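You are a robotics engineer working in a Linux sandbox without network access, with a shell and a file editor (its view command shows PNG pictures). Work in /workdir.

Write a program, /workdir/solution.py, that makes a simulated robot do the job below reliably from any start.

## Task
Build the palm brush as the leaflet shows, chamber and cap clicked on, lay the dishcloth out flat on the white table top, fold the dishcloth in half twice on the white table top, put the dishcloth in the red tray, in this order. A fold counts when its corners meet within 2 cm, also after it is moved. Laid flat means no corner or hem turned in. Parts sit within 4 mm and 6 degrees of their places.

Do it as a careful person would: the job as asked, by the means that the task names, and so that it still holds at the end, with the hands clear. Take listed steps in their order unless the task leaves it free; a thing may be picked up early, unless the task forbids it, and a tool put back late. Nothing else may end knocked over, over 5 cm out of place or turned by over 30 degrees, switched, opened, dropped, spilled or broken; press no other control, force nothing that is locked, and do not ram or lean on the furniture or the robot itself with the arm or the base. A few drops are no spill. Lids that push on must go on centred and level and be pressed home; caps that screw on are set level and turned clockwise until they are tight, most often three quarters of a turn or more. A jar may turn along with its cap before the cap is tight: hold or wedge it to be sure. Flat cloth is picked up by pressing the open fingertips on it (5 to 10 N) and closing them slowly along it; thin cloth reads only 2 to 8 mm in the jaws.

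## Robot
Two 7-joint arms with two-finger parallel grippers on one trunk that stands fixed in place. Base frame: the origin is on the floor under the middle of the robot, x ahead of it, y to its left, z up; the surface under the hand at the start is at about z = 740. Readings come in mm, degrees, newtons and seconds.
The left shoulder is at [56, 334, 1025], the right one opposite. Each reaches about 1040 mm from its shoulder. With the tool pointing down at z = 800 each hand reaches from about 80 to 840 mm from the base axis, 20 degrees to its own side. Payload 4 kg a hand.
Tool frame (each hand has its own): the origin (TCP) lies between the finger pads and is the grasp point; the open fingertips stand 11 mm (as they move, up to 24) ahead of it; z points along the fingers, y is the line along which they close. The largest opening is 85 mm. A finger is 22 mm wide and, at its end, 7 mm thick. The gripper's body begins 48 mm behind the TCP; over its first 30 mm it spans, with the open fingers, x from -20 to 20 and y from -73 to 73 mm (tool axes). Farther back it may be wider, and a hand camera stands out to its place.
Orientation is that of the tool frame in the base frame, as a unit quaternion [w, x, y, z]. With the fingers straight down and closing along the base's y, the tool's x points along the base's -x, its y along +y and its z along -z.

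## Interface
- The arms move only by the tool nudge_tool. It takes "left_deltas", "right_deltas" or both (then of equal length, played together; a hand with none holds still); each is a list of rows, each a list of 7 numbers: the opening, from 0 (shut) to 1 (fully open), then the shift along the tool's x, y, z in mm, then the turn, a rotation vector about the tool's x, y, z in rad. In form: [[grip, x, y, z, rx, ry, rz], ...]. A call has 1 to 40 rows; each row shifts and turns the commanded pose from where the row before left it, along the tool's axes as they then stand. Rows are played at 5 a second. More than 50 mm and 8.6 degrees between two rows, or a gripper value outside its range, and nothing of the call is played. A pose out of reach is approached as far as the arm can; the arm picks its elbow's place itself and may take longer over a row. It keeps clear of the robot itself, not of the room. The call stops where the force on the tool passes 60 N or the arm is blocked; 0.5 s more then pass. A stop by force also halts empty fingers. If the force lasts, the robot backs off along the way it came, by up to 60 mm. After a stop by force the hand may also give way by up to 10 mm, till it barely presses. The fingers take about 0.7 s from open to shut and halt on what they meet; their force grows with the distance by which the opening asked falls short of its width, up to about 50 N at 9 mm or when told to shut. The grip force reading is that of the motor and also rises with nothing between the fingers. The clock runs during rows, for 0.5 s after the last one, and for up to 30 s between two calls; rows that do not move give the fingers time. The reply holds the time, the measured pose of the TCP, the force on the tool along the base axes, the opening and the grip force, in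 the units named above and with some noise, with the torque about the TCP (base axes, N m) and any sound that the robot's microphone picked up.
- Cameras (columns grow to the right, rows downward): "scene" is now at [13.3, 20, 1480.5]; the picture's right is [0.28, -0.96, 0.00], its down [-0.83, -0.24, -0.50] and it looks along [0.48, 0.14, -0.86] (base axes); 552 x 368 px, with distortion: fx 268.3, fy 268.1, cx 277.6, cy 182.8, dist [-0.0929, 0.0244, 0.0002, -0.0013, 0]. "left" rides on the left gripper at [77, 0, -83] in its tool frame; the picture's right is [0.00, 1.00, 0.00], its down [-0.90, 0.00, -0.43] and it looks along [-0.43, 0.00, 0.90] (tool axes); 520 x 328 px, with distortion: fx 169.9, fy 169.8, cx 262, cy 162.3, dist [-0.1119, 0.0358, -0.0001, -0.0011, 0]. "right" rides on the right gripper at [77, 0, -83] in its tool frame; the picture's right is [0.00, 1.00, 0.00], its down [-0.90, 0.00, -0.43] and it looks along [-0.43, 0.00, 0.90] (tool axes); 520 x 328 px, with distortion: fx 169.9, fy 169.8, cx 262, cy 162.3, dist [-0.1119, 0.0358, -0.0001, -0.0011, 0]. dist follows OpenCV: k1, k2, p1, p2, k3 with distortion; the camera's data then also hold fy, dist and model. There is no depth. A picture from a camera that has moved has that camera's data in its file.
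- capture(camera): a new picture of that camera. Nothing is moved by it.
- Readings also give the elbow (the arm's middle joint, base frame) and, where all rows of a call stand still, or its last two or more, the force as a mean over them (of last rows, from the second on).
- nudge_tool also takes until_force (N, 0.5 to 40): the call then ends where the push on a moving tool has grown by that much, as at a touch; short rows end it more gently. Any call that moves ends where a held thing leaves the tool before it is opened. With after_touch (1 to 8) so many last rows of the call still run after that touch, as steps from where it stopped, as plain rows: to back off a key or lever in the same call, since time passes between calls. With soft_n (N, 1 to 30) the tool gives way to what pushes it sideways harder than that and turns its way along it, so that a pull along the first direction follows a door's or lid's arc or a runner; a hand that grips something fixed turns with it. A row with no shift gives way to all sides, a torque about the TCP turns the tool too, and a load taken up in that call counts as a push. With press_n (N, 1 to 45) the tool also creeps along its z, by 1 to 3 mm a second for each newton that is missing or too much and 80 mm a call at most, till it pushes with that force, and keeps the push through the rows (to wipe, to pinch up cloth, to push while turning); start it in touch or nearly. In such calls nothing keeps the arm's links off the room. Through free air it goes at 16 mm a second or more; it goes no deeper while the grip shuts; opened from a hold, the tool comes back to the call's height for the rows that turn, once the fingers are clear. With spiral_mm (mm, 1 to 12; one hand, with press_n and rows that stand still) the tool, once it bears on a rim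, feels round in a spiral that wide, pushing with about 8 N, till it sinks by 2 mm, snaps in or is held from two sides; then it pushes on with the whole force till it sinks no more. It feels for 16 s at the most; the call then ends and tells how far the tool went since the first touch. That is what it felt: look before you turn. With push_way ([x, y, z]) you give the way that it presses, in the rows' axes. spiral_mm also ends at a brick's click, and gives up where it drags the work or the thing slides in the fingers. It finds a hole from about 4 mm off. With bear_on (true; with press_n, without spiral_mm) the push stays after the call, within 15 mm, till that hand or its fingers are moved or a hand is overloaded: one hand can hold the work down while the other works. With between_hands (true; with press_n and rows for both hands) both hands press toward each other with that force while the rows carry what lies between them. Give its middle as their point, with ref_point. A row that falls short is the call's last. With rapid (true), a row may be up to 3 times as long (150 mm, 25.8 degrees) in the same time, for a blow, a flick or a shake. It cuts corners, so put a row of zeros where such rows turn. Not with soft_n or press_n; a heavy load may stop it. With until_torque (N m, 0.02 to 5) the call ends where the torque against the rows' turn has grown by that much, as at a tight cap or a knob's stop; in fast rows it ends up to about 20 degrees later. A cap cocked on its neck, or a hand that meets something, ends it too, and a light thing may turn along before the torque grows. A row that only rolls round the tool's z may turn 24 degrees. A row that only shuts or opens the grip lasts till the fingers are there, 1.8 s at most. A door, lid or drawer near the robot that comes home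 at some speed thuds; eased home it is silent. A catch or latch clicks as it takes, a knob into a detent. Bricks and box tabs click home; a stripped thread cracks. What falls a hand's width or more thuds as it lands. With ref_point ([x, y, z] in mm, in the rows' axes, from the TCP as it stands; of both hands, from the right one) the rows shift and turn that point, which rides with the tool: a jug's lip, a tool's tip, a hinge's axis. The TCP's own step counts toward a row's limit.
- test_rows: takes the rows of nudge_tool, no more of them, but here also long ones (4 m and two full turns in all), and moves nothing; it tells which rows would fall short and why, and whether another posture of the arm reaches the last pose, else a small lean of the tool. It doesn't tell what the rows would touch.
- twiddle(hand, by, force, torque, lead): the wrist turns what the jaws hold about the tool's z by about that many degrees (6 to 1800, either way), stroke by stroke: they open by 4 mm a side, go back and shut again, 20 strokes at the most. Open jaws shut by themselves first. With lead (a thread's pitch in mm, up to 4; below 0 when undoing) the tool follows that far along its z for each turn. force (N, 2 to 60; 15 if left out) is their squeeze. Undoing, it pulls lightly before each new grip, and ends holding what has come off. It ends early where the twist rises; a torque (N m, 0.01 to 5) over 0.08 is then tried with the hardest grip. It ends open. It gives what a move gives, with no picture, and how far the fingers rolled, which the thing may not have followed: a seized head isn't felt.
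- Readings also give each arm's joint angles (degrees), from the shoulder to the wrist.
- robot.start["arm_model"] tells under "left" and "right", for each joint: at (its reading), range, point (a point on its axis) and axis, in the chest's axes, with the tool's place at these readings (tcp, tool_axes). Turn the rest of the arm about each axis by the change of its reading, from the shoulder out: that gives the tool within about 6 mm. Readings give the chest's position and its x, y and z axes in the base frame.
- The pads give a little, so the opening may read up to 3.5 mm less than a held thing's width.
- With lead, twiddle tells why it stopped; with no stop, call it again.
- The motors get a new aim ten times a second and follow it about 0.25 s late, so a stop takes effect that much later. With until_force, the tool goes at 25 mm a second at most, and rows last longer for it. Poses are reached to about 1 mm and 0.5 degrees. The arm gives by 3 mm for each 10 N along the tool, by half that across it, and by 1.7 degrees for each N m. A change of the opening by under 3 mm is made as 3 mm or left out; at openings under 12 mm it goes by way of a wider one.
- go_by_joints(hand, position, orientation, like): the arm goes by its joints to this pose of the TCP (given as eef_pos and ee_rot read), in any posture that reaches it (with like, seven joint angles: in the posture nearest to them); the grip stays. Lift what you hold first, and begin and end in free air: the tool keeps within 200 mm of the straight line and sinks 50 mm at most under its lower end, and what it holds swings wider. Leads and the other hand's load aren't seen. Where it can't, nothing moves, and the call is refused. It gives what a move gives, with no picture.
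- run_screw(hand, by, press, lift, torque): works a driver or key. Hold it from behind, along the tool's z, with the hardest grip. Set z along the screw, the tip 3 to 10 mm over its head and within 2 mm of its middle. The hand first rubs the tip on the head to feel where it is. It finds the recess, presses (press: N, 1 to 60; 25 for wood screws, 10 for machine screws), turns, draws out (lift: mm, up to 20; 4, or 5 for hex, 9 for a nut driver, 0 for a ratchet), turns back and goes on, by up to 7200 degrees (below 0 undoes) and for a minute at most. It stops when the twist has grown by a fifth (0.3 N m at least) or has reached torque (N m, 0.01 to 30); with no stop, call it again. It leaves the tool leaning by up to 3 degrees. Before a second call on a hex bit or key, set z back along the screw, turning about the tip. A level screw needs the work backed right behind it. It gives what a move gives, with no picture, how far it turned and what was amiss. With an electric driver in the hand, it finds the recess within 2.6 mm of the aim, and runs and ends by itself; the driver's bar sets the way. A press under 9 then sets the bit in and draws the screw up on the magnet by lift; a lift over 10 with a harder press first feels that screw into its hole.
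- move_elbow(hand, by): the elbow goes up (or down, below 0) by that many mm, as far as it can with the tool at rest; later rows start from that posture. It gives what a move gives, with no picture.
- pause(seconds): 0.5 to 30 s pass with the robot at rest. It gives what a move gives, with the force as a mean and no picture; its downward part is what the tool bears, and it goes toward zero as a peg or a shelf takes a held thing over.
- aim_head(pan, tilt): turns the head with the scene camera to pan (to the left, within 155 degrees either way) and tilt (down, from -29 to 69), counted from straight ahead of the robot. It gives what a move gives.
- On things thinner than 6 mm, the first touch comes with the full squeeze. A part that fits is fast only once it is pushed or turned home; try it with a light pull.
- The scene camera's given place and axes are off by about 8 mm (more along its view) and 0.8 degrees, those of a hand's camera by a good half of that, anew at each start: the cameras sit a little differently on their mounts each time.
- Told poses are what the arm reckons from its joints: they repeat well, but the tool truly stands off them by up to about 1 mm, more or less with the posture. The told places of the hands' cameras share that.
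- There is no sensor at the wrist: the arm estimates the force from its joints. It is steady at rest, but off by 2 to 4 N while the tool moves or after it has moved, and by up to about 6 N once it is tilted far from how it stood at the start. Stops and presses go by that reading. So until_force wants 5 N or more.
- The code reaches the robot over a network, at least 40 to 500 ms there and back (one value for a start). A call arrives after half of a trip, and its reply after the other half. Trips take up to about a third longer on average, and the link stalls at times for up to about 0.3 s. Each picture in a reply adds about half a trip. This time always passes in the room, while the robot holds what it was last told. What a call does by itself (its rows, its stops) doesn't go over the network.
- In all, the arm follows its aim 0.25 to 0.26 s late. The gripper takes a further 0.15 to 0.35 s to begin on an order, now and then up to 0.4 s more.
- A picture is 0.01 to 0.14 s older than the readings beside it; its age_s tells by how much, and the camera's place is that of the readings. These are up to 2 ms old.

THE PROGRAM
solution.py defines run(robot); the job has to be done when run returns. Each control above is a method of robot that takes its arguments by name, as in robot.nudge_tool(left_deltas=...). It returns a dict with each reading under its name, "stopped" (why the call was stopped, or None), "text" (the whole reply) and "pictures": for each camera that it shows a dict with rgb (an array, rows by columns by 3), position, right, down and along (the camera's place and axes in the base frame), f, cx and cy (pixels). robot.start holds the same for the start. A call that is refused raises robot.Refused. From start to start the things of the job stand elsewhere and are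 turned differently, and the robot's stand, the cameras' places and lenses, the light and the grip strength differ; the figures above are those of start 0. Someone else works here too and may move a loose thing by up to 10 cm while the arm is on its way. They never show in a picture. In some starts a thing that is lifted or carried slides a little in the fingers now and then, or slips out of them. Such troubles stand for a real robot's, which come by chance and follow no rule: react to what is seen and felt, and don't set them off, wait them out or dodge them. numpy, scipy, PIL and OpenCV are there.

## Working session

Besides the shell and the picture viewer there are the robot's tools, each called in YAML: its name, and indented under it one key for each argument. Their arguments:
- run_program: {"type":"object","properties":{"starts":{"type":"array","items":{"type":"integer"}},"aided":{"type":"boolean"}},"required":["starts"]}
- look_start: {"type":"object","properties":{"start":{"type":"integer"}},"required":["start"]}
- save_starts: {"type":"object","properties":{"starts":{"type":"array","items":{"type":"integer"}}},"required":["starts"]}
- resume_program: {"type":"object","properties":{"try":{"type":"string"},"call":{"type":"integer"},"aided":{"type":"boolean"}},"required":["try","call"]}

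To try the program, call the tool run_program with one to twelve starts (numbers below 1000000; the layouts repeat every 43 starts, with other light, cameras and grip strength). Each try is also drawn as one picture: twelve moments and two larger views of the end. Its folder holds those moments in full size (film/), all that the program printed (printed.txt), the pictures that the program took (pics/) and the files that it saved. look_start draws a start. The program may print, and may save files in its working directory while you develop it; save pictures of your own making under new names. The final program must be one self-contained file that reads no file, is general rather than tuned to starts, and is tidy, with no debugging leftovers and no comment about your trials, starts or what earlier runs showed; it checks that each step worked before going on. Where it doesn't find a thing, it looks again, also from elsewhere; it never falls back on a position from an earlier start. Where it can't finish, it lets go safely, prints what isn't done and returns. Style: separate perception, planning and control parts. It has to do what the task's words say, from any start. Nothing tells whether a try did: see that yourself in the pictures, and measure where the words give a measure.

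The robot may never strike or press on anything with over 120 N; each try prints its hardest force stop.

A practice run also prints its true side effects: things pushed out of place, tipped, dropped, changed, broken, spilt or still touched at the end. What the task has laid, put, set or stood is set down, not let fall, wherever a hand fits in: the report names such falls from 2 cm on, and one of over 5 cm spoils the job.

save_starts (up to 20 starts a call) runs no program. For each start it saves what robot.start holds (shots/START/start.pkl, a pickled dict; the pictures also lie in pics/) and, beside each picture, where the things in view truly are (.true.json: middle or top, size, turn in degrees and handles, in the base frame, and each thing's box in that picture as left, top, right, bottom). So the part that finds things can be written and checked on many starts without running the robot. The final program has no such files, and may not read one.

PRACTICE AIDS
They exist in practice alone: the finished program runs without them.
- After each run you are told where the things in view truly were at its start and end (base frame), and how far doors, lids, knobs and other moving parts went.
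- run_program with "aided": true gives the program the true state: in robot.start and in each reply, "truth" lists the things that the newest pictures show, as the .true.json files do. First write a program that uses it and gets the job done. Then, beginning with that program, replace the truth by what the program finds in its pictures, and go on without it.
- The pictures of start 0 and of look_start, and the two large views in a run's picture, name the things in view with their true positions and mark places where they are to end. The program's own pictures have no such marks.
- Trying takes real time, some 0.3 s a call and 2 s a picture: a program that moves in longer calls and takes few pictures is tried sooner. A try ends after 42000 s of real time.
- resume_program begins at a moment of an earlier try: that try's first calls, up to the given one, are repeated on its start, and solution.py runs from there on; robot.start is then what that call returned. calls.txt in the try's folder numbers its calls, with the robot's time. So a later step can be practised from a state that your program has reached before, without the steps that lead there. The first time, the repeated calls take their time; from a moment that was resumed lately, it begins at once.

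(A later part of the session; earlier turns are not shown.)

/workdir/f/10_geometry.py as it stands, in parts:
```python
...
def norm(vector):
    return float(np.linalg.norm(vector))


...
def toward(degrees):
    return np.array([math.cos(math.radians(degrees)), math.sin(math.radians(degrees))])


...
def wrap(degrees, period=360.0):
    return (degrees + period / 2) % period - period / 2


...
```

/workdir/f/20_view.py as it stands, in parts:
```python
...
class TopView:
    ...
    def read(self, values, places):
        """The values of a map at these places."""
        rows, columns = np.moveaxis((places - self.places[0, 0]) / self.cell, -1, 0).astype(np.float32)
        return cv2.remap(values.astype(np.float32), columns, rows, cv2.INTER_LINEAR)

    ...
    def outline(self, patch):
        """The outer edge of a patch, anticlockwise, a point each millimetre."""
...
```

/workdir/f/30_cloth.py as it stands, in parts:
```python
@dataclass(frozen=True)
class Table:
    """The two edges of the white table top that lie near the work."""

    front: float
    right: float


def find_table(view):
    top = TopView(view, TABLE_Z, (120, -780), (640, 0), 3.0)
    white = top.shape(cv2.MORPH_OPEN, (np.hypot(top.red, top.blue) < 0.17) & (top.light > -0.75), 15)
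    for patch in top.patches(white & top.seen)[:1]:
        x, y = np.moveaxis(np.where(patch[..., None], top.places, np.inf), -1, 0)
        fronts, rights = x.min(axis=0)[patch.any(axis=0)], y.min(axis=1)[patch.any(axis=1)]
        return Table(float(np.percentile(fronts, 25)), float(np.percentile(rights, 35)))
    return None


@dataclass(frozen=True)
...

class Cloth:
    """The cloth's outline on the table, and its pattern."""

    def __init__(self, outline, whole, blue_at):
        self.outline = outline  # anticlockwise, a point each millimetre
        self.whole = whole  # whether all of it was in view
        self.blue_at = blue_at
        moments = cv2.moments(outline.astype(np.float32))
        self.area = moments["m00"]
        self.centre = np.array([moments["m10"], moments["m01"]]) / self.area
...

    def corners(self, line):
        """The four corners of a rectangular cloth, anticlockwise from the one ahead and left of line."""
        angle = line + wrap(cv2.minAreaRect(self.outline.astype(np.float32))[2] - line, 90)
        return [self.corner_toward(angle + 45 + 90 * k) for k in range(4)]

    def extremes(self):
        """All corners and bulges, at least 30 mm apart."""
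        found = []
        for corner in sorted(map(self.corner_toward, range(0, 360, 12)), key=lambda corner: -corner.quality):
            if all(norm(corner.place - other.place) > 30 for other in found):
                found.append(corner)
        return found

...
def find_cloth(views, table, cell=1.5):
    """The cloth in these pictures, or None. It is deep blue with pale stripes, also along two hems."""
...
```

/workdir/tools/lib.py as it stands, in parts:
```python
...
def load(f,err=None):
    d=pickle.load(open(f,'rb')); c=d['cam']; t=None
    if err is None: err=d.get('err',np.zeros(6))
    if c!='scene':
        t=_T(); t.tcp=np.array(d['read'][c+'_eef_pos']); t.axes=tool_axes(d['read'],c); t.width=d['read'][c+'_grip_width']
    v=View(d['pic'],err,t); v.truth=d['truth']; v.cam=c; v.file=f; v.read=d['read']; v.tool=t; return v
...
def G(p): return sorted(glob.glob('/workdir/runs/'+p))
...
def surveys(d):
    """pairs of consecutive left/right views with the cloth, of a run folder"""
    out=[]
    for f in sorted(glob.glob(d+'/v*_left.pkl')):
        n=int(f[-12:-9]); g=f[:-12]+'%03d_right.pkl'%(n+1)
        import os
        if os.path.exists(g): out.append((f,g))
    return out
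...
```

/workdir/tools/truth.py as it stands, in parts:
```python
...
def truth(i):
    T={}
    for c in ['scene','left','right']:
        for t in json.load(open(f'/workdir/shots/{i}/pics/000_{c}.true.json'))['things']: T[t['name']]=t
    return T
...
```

```bash
cd /workdir && sed -n '196,400p' src/base.py | cut -c1-260; cat src/exp39.py src/exp40.py src/exp38.py | cut -c1-260
```

```text
def pinch5(b,G,w0=40,f=8,z0=748):
    """G: {hand:(tip xy,R)}"""
    go2(b,{h:(tcp_for([*G[h][0],z0],G[h][1],w0),G[h][1],w0/85) for h in G})
    ws=[w0]*4+[w for w in np.arange(w0-7,11,-7)]+[7]
    t0=b.last['time']
    b.last=b.r.nudge_tool(**{h+'_deltas':[[float(w)/85,0,0,0,0,0,0] for w in ws] for h in G},press_n=f)
    s={h:f"tip{tipof(b,h,7)[2]:.1f} F{b.last[h+'_wrist_force'][2]} w{b.last[h+'_grip_width']} t{b.last['time']-t0:.1f}" for h in G}
    b.last=b.r.nudge_tool(**{h+'_deltas':[[7/85,0,0,-2.5,0,0,0]] for h in G})
    b.last=b.r.nudge_tool(**{h+'_deltas':[[0,0,0,0,0,0,0]] for h in G})
    for h in G: b.grip[h]=0
    return s
def grasp_for(h,c,d,a=30,w0=40,roll=2.5):
    P=np.array(c[:2])-d*(a-w0/2); return P,rolled(lean_for(h,P,d),d,roll)
def rot(axis,deg): return Rot.from_rotvec(np.radians(deg)*unit(axis)).as_matrix()
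def U3(v): return np.array([v[0],v[1],0.])
def show(b,tag):
    c=corners(b); t=T(b.last)['dishcloth']; print(tag,b.last['time'],[[int(x) for x in k] for k in c],sides(b)[0],t['top_z'],t['lies_open'])
def grasp_yaw(c,d,yaw,a=36,w0=46,roll=2,pitch=0):
    """yaw: wanted yaw (nearest one that closes along d is taken)"""
    P=np.array(c[:2])-d*(a-w0/2); return P,rolled(down(yaw_for(d,yaw-90),pitch),d,roll)
def turn_over(R,D,d2,t,theta):
    a=(ang(-d2)-ang(D)+180)%360-180
    Y=Rz(a*t); o=Y@U3(D)
    return rot([o[1],-o[0],0],theta*t)@Y@R
def pinch6(b,G,w0,thick,f=8):
    """G: {hand:(tip xy,R level,d)}; roll keeps the outer finger on the table"""
    def ro(w): return math.degrees(math.asin(min(thick/(w+7),0.22)))
    R={h:rolled(G[h][1],G[h][2],ro(w0)) for h in G}
    go2(b,{h:(tcp_for([*G[h][0],745+thick],R[h],w0),R[h],w0/85) for h in G})
    ws=[w0]*4+[w for w in np.arange(w0-7,11+thick,-7)]+[4+2*thick]; rows={}
    for h in G:
        d=G[h][2]; ax=R[h].T@[-d[1],d[0],0]; wp=w0; rr=[]
        for w in ws:
            a=math.radians(ro(max(w,22))-ro(max(wp,22))); rv=ax*a; wp=w
            sh=-np.cross(rv,[0,0,22])
            rr.append([float(w)/85,*map(float,sh),*map(float,rv)])
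        rows[h+'_deltas']=rr
    b.last=b.r.nudge_tool(**rows,press_n=f)
    s={h:f"tip{tipof(b,h,7)[2]:.1f} F{b.last[h+'_wrist_force'][2]} w{b.last[h+'_grip_width']}" for h in G}
    b.last=b.r.nudge_tool(**{h+'_deltas':[[ws[-1]/85,0,0,-2.5,0,0,0]] for h in G})
    b.last=b.r.nudge_tool(**{h+'_deltas':[[0,0,0,0,0,0,0]] for h in G})
    for h in G: b.grip[h]=0; s[h]+=f" > w{b.last[h+'_grip_width']} f{b.last[h+'_grasp_force']}"
    return s
def spread(b):
    c=corners(b); return max(np.linalg.norm(p-q) for p in c for q in c).round(), max(np.linalg.norm((p-q)[:2]) for p in c for q in c).round()
def pinch7(b,G,w0,f=10,wend=9,z0=748):
    go2(b,{h:(tcp_for([*G[h][0],z0],G[h][1],w0),G[h][1],w0/85) for h in G})
    ws=[w0]*4+[w for w in np.arange(w0-7,wend+4,-7)]+[wend]
    b.last=b.r.nudge_tool(**{h+'_deltas':[[float(w)/85,0,0,0,0,0,0] for w in ws] for h in G},press_n=f)
    s={h:f"tip{tipof(b,h,7)[2]:.1f} w{b.last[h+'_grip_width']}" for h in G}
    b.last=b.r.nudge_tool(**{h+'_deltas':[[wend/85,0,0,-.3*f,0,0,0]] for h in G})
    b.last=b.r.nudge_tool(**{h+'_deltas':[[0,0,0,0,0,0,0]] for h in G})
    for h in G: b.grip[h]=0; s[h]+=f" > w{b.last[h+'_grip_width']} f{b.last[h+'_grasp_force']}"
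    for k in range(2):
        W=[h for h in G if b.last[h+'_grasp_force']<25]
        if not W: break
        b.last=b.r.nudge_tool(**{h+'_deltas':[[(b.last[h+'_grip_width']+3.5)/85,0,0,0,0,0,0]] for h in W})
        for h in W: s[h]+=f" (w{b.last[h+'_grip_width']} f{b.last[h+'_grasp_force']})"
        b.last=b.r.nudge_tool(**{h+'_deltas':[[0,0,0,0,0,0,0]] for h in W})
        for h in W: s[h]+=f" > w{b.last[h+'_grip_width']} f{b.last[h+'_grasp_force']}"
    return s
def pitched(P,R,toward,deg):
    """lean the wrist toward a horizontal direction about the closing axis; keep touching corner at P"""
    x=R[:,0]; s=1 if x[:2]@toward>0 else -1
    S=R@Ry(-s*deg)
    return P-unit(x[:2])*s*min(9,deg*1.5),S
def sweep(b,h,corner,d,yaw,zs=744.5,inset=72,w1=70,roll=-3,f=5):
    R=rolled(down(yaw_for(d,yaw-90)),d,roll); P=np.array(corner[:2])-d*inset
    go2(b,tips({h:([*P,800],R,0)}),turn=8,step=45)
    go2(b,tips({h:([*P,zs+3],R,0)}),step=15)
    ws=[0,0,0]+list(np.linspace(0,w1,9)[1:]); rr=[]; wp=0
    for w in ws:
        rr.append([float(w)/85,0,float(np.sign(R[:2,1]@d)*(w-wp)/2),float(reach(wp)-reach(w)),0,0,0]); wp=w
    b.play(h,rr,press_n=f); b.grip[h]=w1/85
    return R
def dab(b,h,xy,R,zs=744.5,f=12):
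    go2(b,{h:(b.pose(h)[0]*[1,1,0]+[0,0,810],None,None)})
    go2(b,tips({h:([*xy,785],R,0)}))
    go2(b,tips({h:([*xy,zs+3],R,0)}),step=10)
    b.play(h,[[0]*7]*4,press_n=f)
    go2(b,{h:(b.pose(h)[0]+[0,0,40],None,None)})
def leanto(h,tip,R,lim=715):
    """tilt R toward own shoulder until the wrist is in reach"""
    s=np.array([*SH[h],1025.]); v=unit(np.array(tip[:2])-s[:2])
    for a in range(0,60,2):
        S=rot([v[1],-v[0],0],a)@R
        if np.linalg.norm(np.array(tip)-333*S[:,2]-s)<=lim: break
    return S
def pinch8(b,G,w0,f=25,wend=14,z0=748,dw=8):
    go2(b,{h:(tcp_for([*G[h][0],z0],G[h][1],w0),G[h][1],w0/85) for h in G})
    ws=[w0]*4+[w for w in np.arange(w0-dw,wend+3.5,-dw)]+[wend]; t0=b.last['time']
    b.last=b.r.nudge_tool(**{h+'_deltas':[[float(w)/85,0,0,0,0,0,0] for w in ws] for h in G},press_n=f)
    s={h:f"t{b.last['time']-t0:.1f} tip{tipof(b,h,wend)[2]:.1f} w{b.last[h+'_grip_width']} F{b.last[h+'_wrist_force'][2]}" for h in G}
    b.last=b.r.nudge_tool(**{h+'_deltas':[[wend/85,0,0,-1.5,0,0,0]] for h in G})
    for h in G: s[h]+=f" > tip{tipof(b,h,wend)[2]:.1f} w{b.last[h+'_grip_width']} F{b.last[h+'_wrist_force'][2]}"
    b.last=b.r.nudge_tool(**{h+'_deltas':[[0,0,0,0,0,0,0]] for h in G})
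    for h in G: b.grip[h]=0; s[h]+=f" > w{b.last[h+'_grip_width']} f{b.last[h+'_grasp_force']}"
    return s
def runno():
    import re
    return int(re.findall(r'(\d+)_start\d+',os.getcwd())[-1])
def pinch9(b,G,w0,f=10,wend=5,z0=748,dw=7,up=0):
    go2(b,{h:(tcp_for([*G[h][0],z0],G[h][1],w0),G[h][1],w0/85) for h in G})
    ws=[w0]*4+[w for w in np.arange(w0-dw,wend+3.5,-dw)]+[wend]; t0=b.last['time']
    b.last=b.r.nudge_tool(**{h+'_deltas':[[float(w)/85,0,0,0,0,0,0] for w in ws] for h in G},press_n=f)
    s={h:f"t{b.last['time']-t0:.1f} tip{tipof(b,h,wend)[2]:.1f} w{b.last[h+'_grip_width']} f{b.last[h+'_grasp_force']}" for h in G}
    b.last=b.r.nudge_tool(**{h+'_deltas':[[0,0,0,-up,0,0,0]] for h in G})
    for h in G: b.grip[h]=0; s[h]+=f" > w{b.last[h+'_grip_width']} f{b.last[h+'_grasp_force']}"
    for k in range(2):
        W=[h for h in G if b.last[h+'_grasp_force']<25]
        if not W: break
        b.last=b.r.nudge_tool(**{h+'_deltas':[[(b.last[h+'_grip_width']+3.2)/85,0,0,0,0,0,0]] for h in W})
        b.last=b.r.nudge_tool(**{h+'_deltas':[[0,0,0,0,0,0,0]] for h in W})
        for h in W: s[h]+=f" >> w{b.last[h+'_grip_width']} f{b.last[h+'_grasp_force']}"
    return s
SG={'left':1,'right':-1}; H=('left','right')
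def dirv(a): return np.array([math.cos(math.radians(a)),math.sin(math.radians(a))])
def unwrap(h,p,yaw):
    az=ang(np.array(p[:2])-SH[h])
    return az+(yaw-az)%360 if h=='left' else az-(az-yaw)%360
def yaw_of(R): return ang(R[:2,1])-90
def spin(b,want):
    rows={}
    for h,y in want.items():
        p,R=b.pose(h); rows[h]=y-unwrap(h,p,yaw_of(R))
    n=int(max(abs(v) for v in rows.values())/22)+1
    b.last=b.r.nudge_tool(**{h+'_deltas':[[b.grip[h],0,0,0,0,0,-math.radians(v)/n]]*n for h,v in rows.items()})
def wristd(h,tip,R): return np.linalg.norm(np.array(tip)-333*R[:,2]-[*SH[h],1025.])
def bar(m,z,th,s,fwd=None,lean=0,pitch=(0,0)):
    """hands on a line (right->left = th), cameras outward; lean: wrists toward fwd"""
    v=dirv(th); out={}
    for h,pt in zip(H,pitch):
        p=[*(np.array(m)+v*SG[h]*s/2),z]; R=down(th+180 if h=='left' else th,-pt)
        if fwd is not None:
            for a in range(int(lean),60):
                S=rot([-fwd[1],fwd[0],0],a)@R
                if wristd(h,p,S)<722: break
            else: S=rot([-fwd[1],fwd[0],0],lean)@R
            R=S
        out[h]=(p,R)
    return out
def pin(B): return {h:(np.array(B[h][0][:2]),B[h][1]) for h in B}
def unpinch(b,h,w1,f=6):
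    ws=[8,8]+list(np.arange(14,w1+1,7))
    b.last=b.r.nudge_tool(**{h+'_deltas':[[float(w)/85,0,0,0,0,0,0] for w in ws]},press_n=f); b.grip[h]=ws[-1]/85
def trials(b,L):
    h='right'
    go2(b,{'left':([450,200,1000],down(200),None)},turn=8,step=45)
    for k,(ins,dy,w0,f,roll) in enumerate(L):
        b.cap('scene'); c=corners(b)[:,:2]; e=unit(c[0]-c[1]); n=np.array([-e[1],e[0]]); M=(c[0]+c[1])/2
        R=down(ang(n)+dy)@Rx(roll); G={h:(M+n*ins,R)}
        if k==0: go2(b,tips({h:([*G[h][0],830],down(60),w0/85)}),turn=8)
        go2(b,tips({h:([*G[h][0],790],R,w0/85)}),turn=8); b.cap('right'); s0=sides(b)[0]; ov=-((c[2]+c[3])/2-M)@n
        s=pinch9(b,G,w0,f)[h]; p=b.pose(h)[0]; s1=sides(b)[0]
        go2(b,{h:(p+[0,0,45],None,None)},step=15); s2=sides(b)[0]; b.cap('right')
        print(L[k],f'over{ov:.0f}',s[s.index('>'):],s0[::2],s1[::2],s2[::2])
        go2(b,{h:(p+[0,0,3],None,None)},step=15); unpinch(b,h,w0+8)
        go2(b,{h:(p+[0,0,50],None,None)})
def gather(b,G,w0,f=10,wend=8,z0=747):
    go2(b,{h:(tcp_for([*G[h][0],z0],G[h][1],w0),G[h][1],w0/85) for h in G})
    ws=[w0]*4+[w for w in np.arange(w0-7,wend+3.5,-7)]+[wend]
    b.last=b.r.nudge_tool(**{h+'_deltas':[[float(w)/85,0,0,0,0,0,0] for w in ws] for h in G},press_n=f)
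    for h in G: b.grip[h]=wend/85
    go2(b,{h:(tcp_for([*G[h][0],750],G[h][1],wend),G[h][1],None) for h in G})
def fold2(b,ins=12,w1=40,w2=40,S=None):
    b.cap('scene')
    c=corners(b)[:,:2]; e=unit(c[0]+c[3]-c[1]-c[2]); n=np.array([-e[1],e[0]]); th=ang(n); s=147-12-ins; m=c.mean(0)+n*(ins+s/2); pt=(4,0)
    G=pin(bar(m,0,th,s,pitch=pt))
    go2(b,tips(bar(m,790,th,s,pitch=pt)))
    if w1: gather(b,G,w1); print(sides(b)[0])
    print(pinch9(b,G,w2,10)); show(b,'pinched'); b.cap('right')
    go2(b,tips(bar(m,885,th,s,pitch=pt)),step=20); show(b,'up'); b.cap('right')
    f=dirv(0); S=np.array([480.,m[1]])
    go2(b,tips(bar(S-f*190,885,90,s,pitch=pt)),step=25)
    go2(b,[tips(bar(S-f*t,z,90,s,f,l,pt)) for t,z,l in((150,858,0),(25,774,8),(0,751,12))],step=15); show(b,'laid')
    go2(b,{h:(None,None,30/85) for h in H})
    go2(b,[tips(bar(S+f*t,z,90,s,f,l,pt)) for t,z,l in((25,770,12),(25,800,5),(-50,830,0))],step=12); show(b,'fold2'); print(spread(b))
    b.cap('left'); b.cap('right')
def relc(b):
    c=corners(b); return [[int(round(x)) for x in (k-c[0])[:2]] for k in c[1:]], spread(b)[0]
def regrasp(b,Sx,y,s,w0,lean,z,mode,pt=(4,0)):
    f=dirv(0); m=np.array([Sx,y])
    go2(b,tips(bar(m,800,90,s,f,lean,pt))|{},step=30)
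    B=bar(m,z,90,s,f,lean,pt)
    go2(b,{h:(None,None,w0/85) for h in H})
    if mode=='press':
        r=pinch9(b,pin(B),w0,8,z0=z)
    else:
        go2(b,{h:(tcp_for(B[h][0],B[h][1],w0),B[h][1],None) for h in H},step=15)
        ws=list(np.arange(w0-7,10,-7))+[0]
        go2(b,[{h:(tcp_for(np.array(B[h][0])+[0,0,0 if w else 2],B[h][1],w),B[h][1],w/85) for h in H} for w in ws]+[{h:(None,None,0) for h in H}]*3)
        r={h:(b.last[h+'_grip_width'],b.last[h+'_grasp_force']) for h in H}
    print(mode,w0,lean,z,r,relc(b))
def relay(b,m0,S,s,zf=740,pt=(4,0),lead=190):
    f=dirv(0)
    go2(b,[tips(bar(m0-f*50,820,90,s,pitch=pt)),tips(bar(m0-f*100,885,90,s,pitch=pt))],step=20); print('up',relc(b))
    go2(b,tips(bar(S-f*lead,890,90,s,pitch=pt)),step=25)
    go2(b,[tips(bar(S-f*t,zf+z,90,s,f,l,pt)) for t,z,l in((150,118,0),(25,34,8),(0,11,12))],step=15); print('laid',relc(b))
    go2(b,{h:(None,None,30/85) for h in H})
    go2(b,[tips(bar(S+f*t,zf+z,90,s,f,l,pt)) for t,z,l in((18,30,12),(18,60,5),(-30,90,0))],step=12); print('done',relc(b)); t=T(b.last)['dishcloth']; print({k:t[k] for k in('centre','size','top_z')})
def fold2v(b,mode,w1=40,w2=40,ins=12,up=20,dx=0,f=10):
    b.cap('scene')
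    c=corners(b)[:,:2]; e=unit(c[0]+c[3]-c[1]-c[2]); n=np.array([-e[1],e[0]]); th=ang(n); s=147-12-ins; m=c.mean(0)+n*(ins+s/2)+e*dx; pt=(4,0)
    G=pin(bar(m,0,th,s,pitch=pt)); print(mode,w1,w2,ins,up,dx,f,relc(b))
    go2(b,tips(bar(m,790,th,s,pitch=pt)))
def run(robot):
    b=Bot(robot); k=runno()-55
    fold2g(b,**[dict(),dict(up=25,wa=60,wb=24,zc=747),dict(wa=80,wb=30,zc=750,ins=16,f=8)][k])
def run(robot):
    b=Bot(robot); b.cap('scene'); t=T(b.last)['dishcloth']; print(t['corners'],t['top_z'],relc(b))
    o=np.array(t['corners']); xs=o[:,0].max(); y=corners(b)[:,1].mean()+72; pt=(4,0); s=116
    for d in (10,24,38,52,70):
        m=np.array([xs-d,y])
        go2(b,tips({h:(*v,0) for h,v in bar(m,785,90,s,pitch=pt).items()}))
        go2(b,tips(bar(m,750,90,s,pitch=pt)),step=12)
        b.last=robot.nudge_tool(left_deltas=[[0]*7]*3,right_deltas=[[0]*7]*3,press_n=12); z=tipof(b,'right')[2]; r=relc(b)
        go2(b,tips(bar(m,785,90,s,pitch=pt))); t=T(b.last)['dishcloth']; print(d,round(z,1),r,relc(b),t['top_z'],np.array(t['corners'])[:,0].max(),corners(b)[:,2])
    go2(b,tips({h:(*v,.7) for h,v in bar(m-[0,30],800,90,s,pitch=pt).items()})); b.cap('right')
def run(robot):
    b=Bot(robot); b.cap('scene'); t=T(b.last)['dishcloth']; print(t); print(relc(b))
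    y=corners(b)[:,1].mean()+72; S=np.array([480.,y])
    for k,(dx,w0,lean,z,mode) in enumerate([(5,44,10,749,'free'),(2,44,5,748,'press'),(5,44,10,749,'free')]):
        regrasp(b,480+dx,y,110,w0,lean,z,mode); b.cap('right')
        relay(b,S,S,110); b.cap('right')
```

```bash
cd /workdir && sed -n '400,470p' src/base.py | cut -c1-260; tail -8 runs/057*/printed.txt | cut -c1-250;  tail -8 runs/053*/printed.txt | cut -c1-250; tail -8 runs/052*/printed.txt | cut -c1-250; head -22 runs/046*/printed.txt | cut -c1-250
```

```text
    go2(b,tips(bar(m,790,th,s,pitch=pt)))
    sh=lambda r:{h:v[v.index(' w'):] for h,v in r.items()}
    if mode=='two': gather(b,G,w1,f); print(sides(b)[0]); r=pinch9(b,G,w2,f)
    if mode=='one': r=pinch9(b,G,w2,f)
    if mode=='tent':
        r=pinch9(b,{'left':G['left']},w1,f); go2(b,{'left':(b.pose('left')[0]+[0,0,up],None,None)},step=10); print(sides(b)[0]); b.cap('right')
        r|=pinch9(b,{'right':G['right']},w2,f)
    print(sh(r),sides(b)[0]); b.cap('right')
    go2(b,tips(bar(m,885,th,s,pitch=pt)),step=20); b.cap('right')
    f=dirv(0); S=np.array([480.,m[1]])
    go2(b,tips(bar(S-f*190,885,90,s,pitch=pt)),step=25)
    go2(b,[tips(bar(S-f*t,z,90,s,f,l,pt)) for t,z,l in((150,858,0),(25,774,8),(0,751,12))],step=15)
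    go2(b,{h:(None,None,30/85) for h in H})
    go2(b,[tips(bar(S+f*t,z,90,s,f,l,pt)) for t,z,l in((25,770,12),(25,800,5),(-50,830,0))],step=12); print('fold2',relc(b))
    b.cap('right')
def clamp(b,B,w0,dz=0):
    """close in free air, fingertips staying where they are"""
    ws=list(np.arange(w0-8,10,-8))+[0]
    go2(b,[{h:(tcp_for(np.array(B[h][0])+[0,0,0 if w else dz],B[h][1],w),B[h][1],w/85) for h in B} for w in ws]+[{h:(None,None,0) for h in B}]*3)
    return {h:(b.last[h+'_grip_width'],b.last[h+'_grasp_force']) for h in B}
def fold2w(b,up=20,w2=40,deep=0,lay='far',ins=12,dx=0,f=10,w1=40,both=True):
    b.cap('scene')
    c=corners(b)[:,:2]; e=unit(c[0]+c[3]-c[1]-c[2]); n=np.array([-e[1],e[0]]); th=ang(n); s=147-12-ins; m=c.mean(0)+n*(ins+s/2)+e*dx; pt=(4,0)
    G=pin(bar(m,0,th,s,pitch=pt)); print(up,w2,deep,lay,ins,dx,f)
    go2(b,tips(bar(m,790,th,s,pitch=pt)))
    sh=lambda r:{h:v[v.index(' w'):] for h,v in r.items()}
    r=pinch9(b,{'left':G['left']},w1,f); go2(b,{'left':(b.pose('left')[0]+[0,0,up],None,None)},step=10)
    r|=pinch9(b,{'right':G['right']},w2,f)
    print(sh(r),sides(b)[0])
    if deep:
        go2(b,tips(bar(m,752+deep,th,s,pitch=pt)),step=12)
        for h in ('right','left') if both else ('right',):
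            B={h:bar(m,752,th,s,pitch=pt)[h]}
            go2(b,{h:(None,None,40/85)}); 
            if h=='right': b.cap('right')
            go2(b,{h:(tcp_for(B[h][0],B[h][1],40),B[h][1],None)},step=12); print(clamp(b,B,40),sides(b)[0])
    b.cap('right')
    go2(b,tips(bar(m,895,th,s,pitch=pt)),step=20); b.cap('right'); print('hang',corners(b)[:,2],np.round(corners(b)[:,0]-m[0]))
    zt=885-deep*.8
    if lay=='far':
        f=dirv(0); S=np.array([480.-deep,m[1]])
        go2(b,tips(bar(S-f*190,zt,90,s,pitch=pt)),step=25)
        go2(b,[tips(bar(S-f*t,z,90,s,f,l,pt)) for t,z,l in((150,zt-27,0),(25,774,8),(0,751,12))],step=15)
        go2(b,{h:(None,None,30/85) for h in H})
        go2(b,[tips(bar(S+f*t,z,90,s,f,l,pt)) for t,z,l in((25+deep,770,12),(25+deep,800,5),(-50,830,0))],step=12)
    else:
        f=dirv(180); S=np.array([570.,m[1]+20])
        go2(b,tips(bar(S-f*180,zt,90,s,f,40,pt)),step=25)
        go2(b,[tips(bar(S-f*t,z,90,s,f,l,pt)) for t,z,l in((140,zt-27,45),(25,774,48),(0,755,48))],step=15); print('laid',relc(b))
        go2(b,{h:(None,None,20/85) for h in H})
        go2(b,[tips(bar(S+f*t,z,90,s,f,l,pt)) for t,z,l in((22+deep,772,45),(22+deep,800,30),(-70,830,20))],step=12)
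    print('fold2',relc(b))
    b.cap('right')
def fold2g(b,up=20,wa=70,wb=36,f=6,zc=748,ins=12,dx=0,w1=40,dw=7):
    b.cap('scene')
    c=corners(b)[:,:2]; e=unit(c[0]+c[3]-c[1]-c[2]); n=np.array([-e[1],e[0]]); th=ang(n); s=147-12-ins; m=c.mean(0)+n*(ins+s/2)+e*dx; pt=(4,0)
    G=pin(bar(m,0,th,s,pitch=pt)); print(up,wa,wb,f,zc,ins,dx)
    go2(b,tips(bar(m,790,th,s,pitch=pt)))
    r=pinch9(b,{'left':G['left']},w1,10); go2(b,{'left':(b.pose('left')[0]+[0,0,up],None,None)},step=10)
    h='right'; P,R=G[h]
    go2(b,{h:(None,None,wa/85)}); go2(b,{h:(tcp_for([*P,748],R,wa),R,None)})
    ws=[wa]*4+list(np.arange(wa-dw,wb+3.1,-dw))+[wb]
    b.last=b.r.nudge_tool(right_deltas=[[float(w)/85,0,0,0,0,0,0] for w in ws],press_n=f); b.grip[h]=wb/85; print('gathered',sides(b)[0]); b.cap('right')
    go2(b,{h:(tcp_for([*P,zc],R,wb),R,None)}); print('lifted',sides(b)[0])
    print(clamp(b,{h:([*P,zc],R)},wb),sides(b)[0]); b.cap('right')
    go2(b,tips(bar(m,895,th,s,pitch=pt)),step=20); b.cap('right'); print('hang',corners(b)[:,2],np.round(corners(b)[:,0]-m[0]))
    zt=880; f=dirv(180); S=np.array([570.,m[1]+20])
    go2(b,tips(bar(S-f*180,zt,90,s,f,40,pt)),step=25)
    go2(b,[tips(bar(S-f*t,z,90,s,f,l,pt)) for t,z,l in((140,zt-27,45),(25,774,48),(0,755,48))],step=15)
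    go2(b,{h:(None,None,20/85) for h in H})
    go2(b,[tips(bar(S+f*t,z,90,s,f,l,pt)) for t,z,l in((30,775,45),(30,800,30),(-70,830,20))],step=12)
20 80 30 8 750 16 0
gathered [232, 6, 232, 5]
  ! 120.6 ['stopped in row 1 (right hand): the held thing left the tool; the commanded pose is now the measured one']
lifted [238, 6, 238, 5]
{'right': (4.4, 44.6)} [233, 5, 232, 4]
hang [771. 768. 772. 778.] [24.  6.  5. 21.]
fold2 ([[0, 10], [-6, 2], [-6, -3]], np.float64(14.0))
20 40 24 far 12 0 10
{'left': ' w5.3 f1.4 > w3.2 f44.5', 'right': ' w6.5 f10.2 > w6.5 f10.1 >> w5.3 f33.9'} [266, 6, 267, 2]
{'right': (4.8, 44.7)} [229, 6, 230, 2]
{'left': (3.2, 45.0)} [231, 4, 231, 3]
hang [771. 771. 775. 777.] [16. -2. -6. 15.]
fold2 ([[-3, 4], [-1, 0], [15, -5]], np.float64(20.0))
20 40 0 near 12 0 10
{'left': ' w5.3 f3.7 > w2.7 f45.0', 'right': ' w6.0 f8.2 > w6.0 f8.2 >> w4.4 f44.7'} [265, 5, 266, 2]
hang [755. 754. 759. 761.] [19.  6.  6. 18.]
laid ([[-1, 4], [-10, -4], [-5, -3]], np.float64(12.0))
fold2 ([[-1, 4], [-10, -4], [-4, -3]], np.float64(12.0))
{'name': 'dishcloth', 'centre': [431.0, -245.0, 744.0], 'corners': [[359.0, -317.0, 748.0], [502.0, -315.0, 762.0], [504.0, -172.0, 754.0], [359.0, -169.0, 754.0]], 'top_z': 762.0, 'own_corners': [[351.0, -307.0, 741.0], [359.0, -314.0, 747.0], [359.
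([[8, -7], [8, -10], [16, -8]], np.float64(18.0))
free 44 10 749 {'left': (10.9, 42.4), 'right': (8.3, 43.4)} ([[10, -6], [12, -10], [16, -8]], np.float64(18.0))
up ([[-11, 3], [-10, -3], [-2, -1]], np.float64(22.0))
laid ([[9, 4], [11, 0], [17, -4]], np.float64(18.0))
done ([[8, 3], [9, 0], [16, -4]], np.float64(17.0))
Traceback (most recent call last):
  File "solution.py", line 401, in run
    relay(b,S,S,110); b.cap('right')
    ~~~~~^^^^^^^^^^^
  File "solution.py", line 395, in relay
    go2(b,[tips(bar(S+f*t,zf+z,90,s,f,l,pt)) for t,z,l in((18,30,12),(18,60,5),(-30,90,0))],step=12); print('done',relc(b)); t=T(b.last)['dishcloth']; print({k:t[k] for k in('centre','size','top_z')})
                                                                                                                                                                ~^^^
KeyError: 'size'
```

```bash
cd /workdir && python - <<'E'
import re
p='f/30_cloth.py'; s=open(p).read()
old=s[s.index("    def corners(self, line):"):s.index("    def extremes(self):")]
new='''    def frame(self, line):
        """The four-sided frame that fits the outline, its first side running about along line."""
        centre, _, angle = cv2.minAreaRect(self.outline.astype(np.float32))
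        angle = line + wrap(angle - line, 90)
        axes = np.array([toward(angle), toward(angle + 90)])
        local = (self.outline - centre) @ axes.T
        half, corners = np.abs(local).max(axis=0), []
        for signs in ((-1, -1), (1, -1), (1, 1), (-1, 1)):
            inside = half - local * signs
            edges = []
            for along, across, length, breadth in ((*inside.T, *half), (*inside.T[::-1], *half[::-1])):
                near = (along > 0.2 * length) & (along < 1.1 * length) & (across < 0.7 * breadth)
                edges.append(np.polyfit(along[near], across[near], 1) if near.sum() > 8 else (0.0, 0.0))
            (slope, offset), (other_slope, other_offset) = edges
            meeting = np.linalg.lstsq([[-slope, 1], [1, -other_slope]], [offset, other_offset], rcond=None)[0]
            corners.append(centre + (half - meeting) * signs @ axes)
        return Frame(np.array(corners), cKDTree(self.outline).query(corners)[0])

'''
s=s.replace(old,new)
s=s.replace('''class Cloth:
''','''@dataclass(frozen=True)
class Frame:
    """The corners of a flat or folded cloth, anticlockwise, and how far short of each the outline stays."""

    corners: np.ndarray
    cuts: np.ndarray

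    @property
    def sides(self):
        return np.linalg.norm(np.roll(self.corners, -1, axis=0) - self.corners, axis=1)

    @property
    def middles(self):
        return (np.roll(self.corners, -1, axis=0) + self.corners) / 2


class Cloth:
''')
open(p,'w').write(s)
E
cat > /tmp/p.py <<'E'
exec(open('/workdir/tools/lib.py').read())
for d in G('063*')+G('064*'):
    for p in surveys(d):
        vs=[load(f) for f in p]; t=vs[1].truth['dishcloth']
        if t['lies_open']<0.88: continue
        c=find_cloth(vs,Table(215,-640)); f=c.frame(90); T=np.array(t['own_corners'])[:,:2]
        k=[int(np.argmin(np.linalg.norm(T-q,axis=1))) for q in f.corners]; T=T[k]; M=(T+np.roll(T,-1,0))/2
        print(d[-7:],p[0][-13:-9],t['lies_open'],'%.3f'%(c.area/296**2),k,'sides',f.sides.round(),'cuts',f.cuts.round(),'err',(f.corners-T).round().astype(int).tolist(),'mid',(f.middles-M)[[1,3],0].round(1))
E
python /tmp/p.py
```

```text
start16 v016 0.99 0.994 [2, 3, 0, 1] sides [301. 297. 290. 295.] cuts [1. 7. 8. 1.] err [[3, -2], [5, 10], [0, -1], [0, 4]] mid [3.  1.8]
start16 v018 0.91 0.903 [2, 3, 0, 1] sides [294. 264. 297. 279.] cuts [6. 4. 9. 8.] err [[-9, -13], [21, 9], [-2, 7], [-3, 0]] mid [ 9.8 -6.1]
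start16 v020 0.9 0.913 [2, 3, 0, 1] sides [291. 265. 287. 295.] cuts [3. 8. 6. 6.] err [[1, -3], [37, 3], [-4, -4], [-2, -1]] mid [16.6 -0.3]
start25 v016 0.99 0.977 [2, 3, 0, 1] sides [298. 294. 294. 288.] cuts [5. 4. 9. 1.] err [[-3, -5], [1, 3], [1, 1], [0, 3]] mid [ 0.7 -1.8]
start25 v018 1.0 0.982 [2, 3, 0, 1] sides [295. 296. 298. 287.] cuts [ 2.  6. 10.  6.] err [[-2, -1], [3, 7], [-3, 4], [2, -7]] mid [-0.3 -0. ]
start25 v020 1.0 0.991 [2, 3, 0, 1] sides [297. 296. 295. 290.] cuts [ 1.  1. 10.  4.] err [[-4, -1], [0, 3], [-3, 4], [1, -3]] mid [-1.6 -1.4]
start29 v018 0.89 0.898 [1, 2, 3, 0] sides [301. 298. 250. 251.] cuts [8. 5. 3. 1.] err [[2, -5], [4, 0], [-1, 2], [10, -61]] mid [1.6 6.1]
start29 v020 1.0 0.990 [1, 2, 3, 0] sides [297. 294. 293. 298.] cuts [ 4.  1.  1. 11.] err [[4, -3], [-3, 2], [0, 0], [-2, -2]] mid [-1.4  1. ]
start36 v016 0.98 0.986 [2, 3, 0, 1] sides [298. 294. 288. 295.] cuts [4. 4. 6. 0.] err [[5, -6], [3, 5], [1, -1], [0, 3]] mid [2.2 2.8]
start36 v018 0.98 0.985 [2, 3, 0, 1] sides [299. 296. 288. 295.] cuts [3. 6. 8. 1.] err [[5, -6], [2, 6], [0, -1], [-1, 3]] mid [1.1 1.9]
start36 v020 0.99 0.988 [2, 3, 0, 1] sides [296. 294. 291. 295.] cuts [1. 3. 7. 2.] err [[3, -4], [0, 5], [1, 0], [-1, 2]] mid [0.4 1.1]
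start25 v018 0.98 0.980 [1, 2, 3, 0] sides [298. 290. 295. 299.] cuts [ 5.  4.  4. 12.] err [[3, -2], [-3, 3], [-4, 3], [-1, -3]] mid [-3.4  0.9]
start29 v020 0.98 0.966 [1, 2, 3, 0] sides [291. 289. 296. 297.] cuts [ 9.  4.  2. 12.] err [[-1, -8], [3, 1], [1, -2], [-6, -1]] mid [ 1.7 -3.5]
```

```bash
cd /workdir && sed -n 1,40p f/72_brush.py; sed -n 54,70p f/25_tray.py; cat d/brush.py; cat f/52_brushplan.py | head -20; grep -n "def \|^class \|^[A-Z]* =" f/27_parts.py
```

```text
class BrushBuilder:
    """Stacks the parts in the dish: grid, head, chamber, cap."""

    def __init__(self, arms, lookout):
        self.arms, self.lookout = arms, lookout
        self.columns = np.zeros((0, 3))
        self.place = None  # of the brush
        self.on_top = None  # the part that was last let go on the brush
        self.held = None  # the hand that holds a part, and the pose at which it took it

    def build(self):
        for below, part in zip((DISH, DISH, HEAD, CHAMBER), BRUSH[1:]):
            persist(f"fit the {part.name}", lambda: self.fit(part, below), 5, self.let_go)
            report(f"The {part.name} is in place.")

    def fit(self, part, below):
        if self.on_top is part:
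            self.on_top = None
            source = at_height(self.place, TABLE_Z + part.seat_height)
        else:
            source = self.survey(part, below)
        target = at_height(self.place, TABLE_Z + max(part.seat_height, 24))
        hand, take, put = plan_transfer(part, source, target, self.columns)
        centre = self.measure(hand, part, source, take.yaw, take.width)
        self.pick(hand, part, take.shifted(at_height(centre - source[:2], 0.0)))
        snaps = self.arms.snaps
        self.set_down(hand, part, below, put.shifted(-at_height(self.place, 0.0)))
        self.on_top = part
        if part.clicks and self.arms.snaps == snaps:
            hand = self.push_home(part)
        self.place = self.measure(hand, part, at_height(self.place, TABLE_Z + part.seat_height),
                                  self.arms.pose(hand).yaw, FULL_OPEN)
        if part.clicks and self.arms.snaps == snaps:
            raise Trouble(f"the {part.name} did not click")

    def survey(self, part, below):
        """Find the brush, the next part and whatever is in the way; return the part's place."""
        self.place = self.lookout.locate(below, TABLE_Z + below.seat_height)
        source = self.lookout.locate(part, TABLE_Z, avoid=[self.place])
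        view = self.lookout.overview()
    results = []
    for quarter in (0, 90):
        guess = np.array([*rough.centre, rough.yaw + quarter, *np.zeros(7)])
        for reach in (28.0, 10.0, 7.0):
            for view in views if calibrate else []:
                view.correct(guess[4:])
            edges = rim_pixels(Tray(guess[:2], guess[2]), reach)
            guess = least_squares(misfits, guess, args=(edges,), loss="soft_l1", f_scale=0.5,
                                  max_nfev=15).x
        left = np.abs(misfits(guess, edges)[7:])
        shown = sum(view.shows(view.project(Tray(guess[:2], guess[2]).rim()[0])).sum() for view in views)
        misfit = float(np.percentile(left, 90)) if len(left) > max(0.85 * shown, 30) else math.inf
        results.append((Tray(guess[:2], guess[2]), guess[4:], misfit))
    return min(results, key=lambda result: result[2])
def tr(n): t=TRUTH.get(n); return t and (t['centre'],t['tilt'])
_m=BrushBuilder.measure
def _measure(s,hand,part,*a,**k):
    c=_m(s,hand,part,*a,**k); p=s.arms.pose(hand); t=TRUTH.get(part.name)
    log(f"    {hand} {part.name} err {c-t['centre'][:2] if t else c} fit {np.array(fit_circle.info)} lean {norm(p.lean):.0f}"); return c
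BrushBuilder.measure=_measure
_p=BrushBuilder.pick
def _pick(s,hand,part,take):
    log(f"    pick lean {norm(take.lean):.0f} turn {wrist_turn(hand,take.tcp,take.yaw):.0f} clear {Obstacles(s.columns,take.tip[:2]).clearance(take):.0f}"); _p(s,hand,part,take)
BrushBuilder.pick=_pick
def run(robot):
    robot=Spy(robot); A=Arms(robot); L=Lookout(A)
    for h in HANDS: persist('calibrate',lambda:L.calibrate(h),3,A.park)
    log(str(A.mount_error))
    try: BrushBuilder(A,L).build()
    except Trouble as t: log(f'FAILED {t}')
    L.overview(); log(str([tr(p.name) for p in BRUSH]))
def plan_grip(hand, tip, pitch, width, obstacles):
    """The clearest pose at this pitch about the closing line, with its merit; None if out of reach."""
    best = None
    for yaw in usable_yaws(hand, tip):
        pose = Pose.at_tip(tip, yaw, toward(yaw) * pitch, width)
        if all(within_reach(hand, pose.raised(rise)) for rise in (0, 40)):
            merit = min(obstacles.clearance(pose), 16) - 0.004 * abs(wrist_turn(hand, tip, yaw) - 150)
            if best is None or merit > best[1]:
                best = pose, merit
    return best


def plan_transfer(part, source, target, columns):
    """The hand and its poses for taking a part at source and setting it down upright at target.

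    Both are places of the part's underside.
    """
    width = min(part.diameter + 22, FULL_OPEN)
    around = [Obstacles(away_from(columns, place, 45 if place[2] > TABLE_Z else 0), place[:2])
              for place in (source, target)]
2:class Part:
14:    def likeness(self, top):
26:    def outline_image(self, view):
36:DISH = Part("drip dish", 76, 33, 76, 32)
37:GRID = Part("drain grid", 55, 16, 54, 16, 9, 8)
38:HEAD = Part("bristle head", 54, 36, 54, 28, 18, 24)
39:CHAMBER = Part("soap chamber", 48, 38, 48, 36, 22, 53, clicks=True)
40:CAP = Part("push cap", 34, 20, 32, 17, 10, 85, clicks=True)
41:BRUSH = (DISH, GRID, HEAD, CHAMBER, CAP)
44:def part_scores(top, part):
60:def find_part(view, part, area=WORK_AREA, base=TABLE_Z, avoid=()):
73:def fit_circle(view, part, rough, base=TABLE_Z):
94:def columns_of(place, radius, top):
100:def away_from(columns, place, distance):
104:def find_clutter(view):
```

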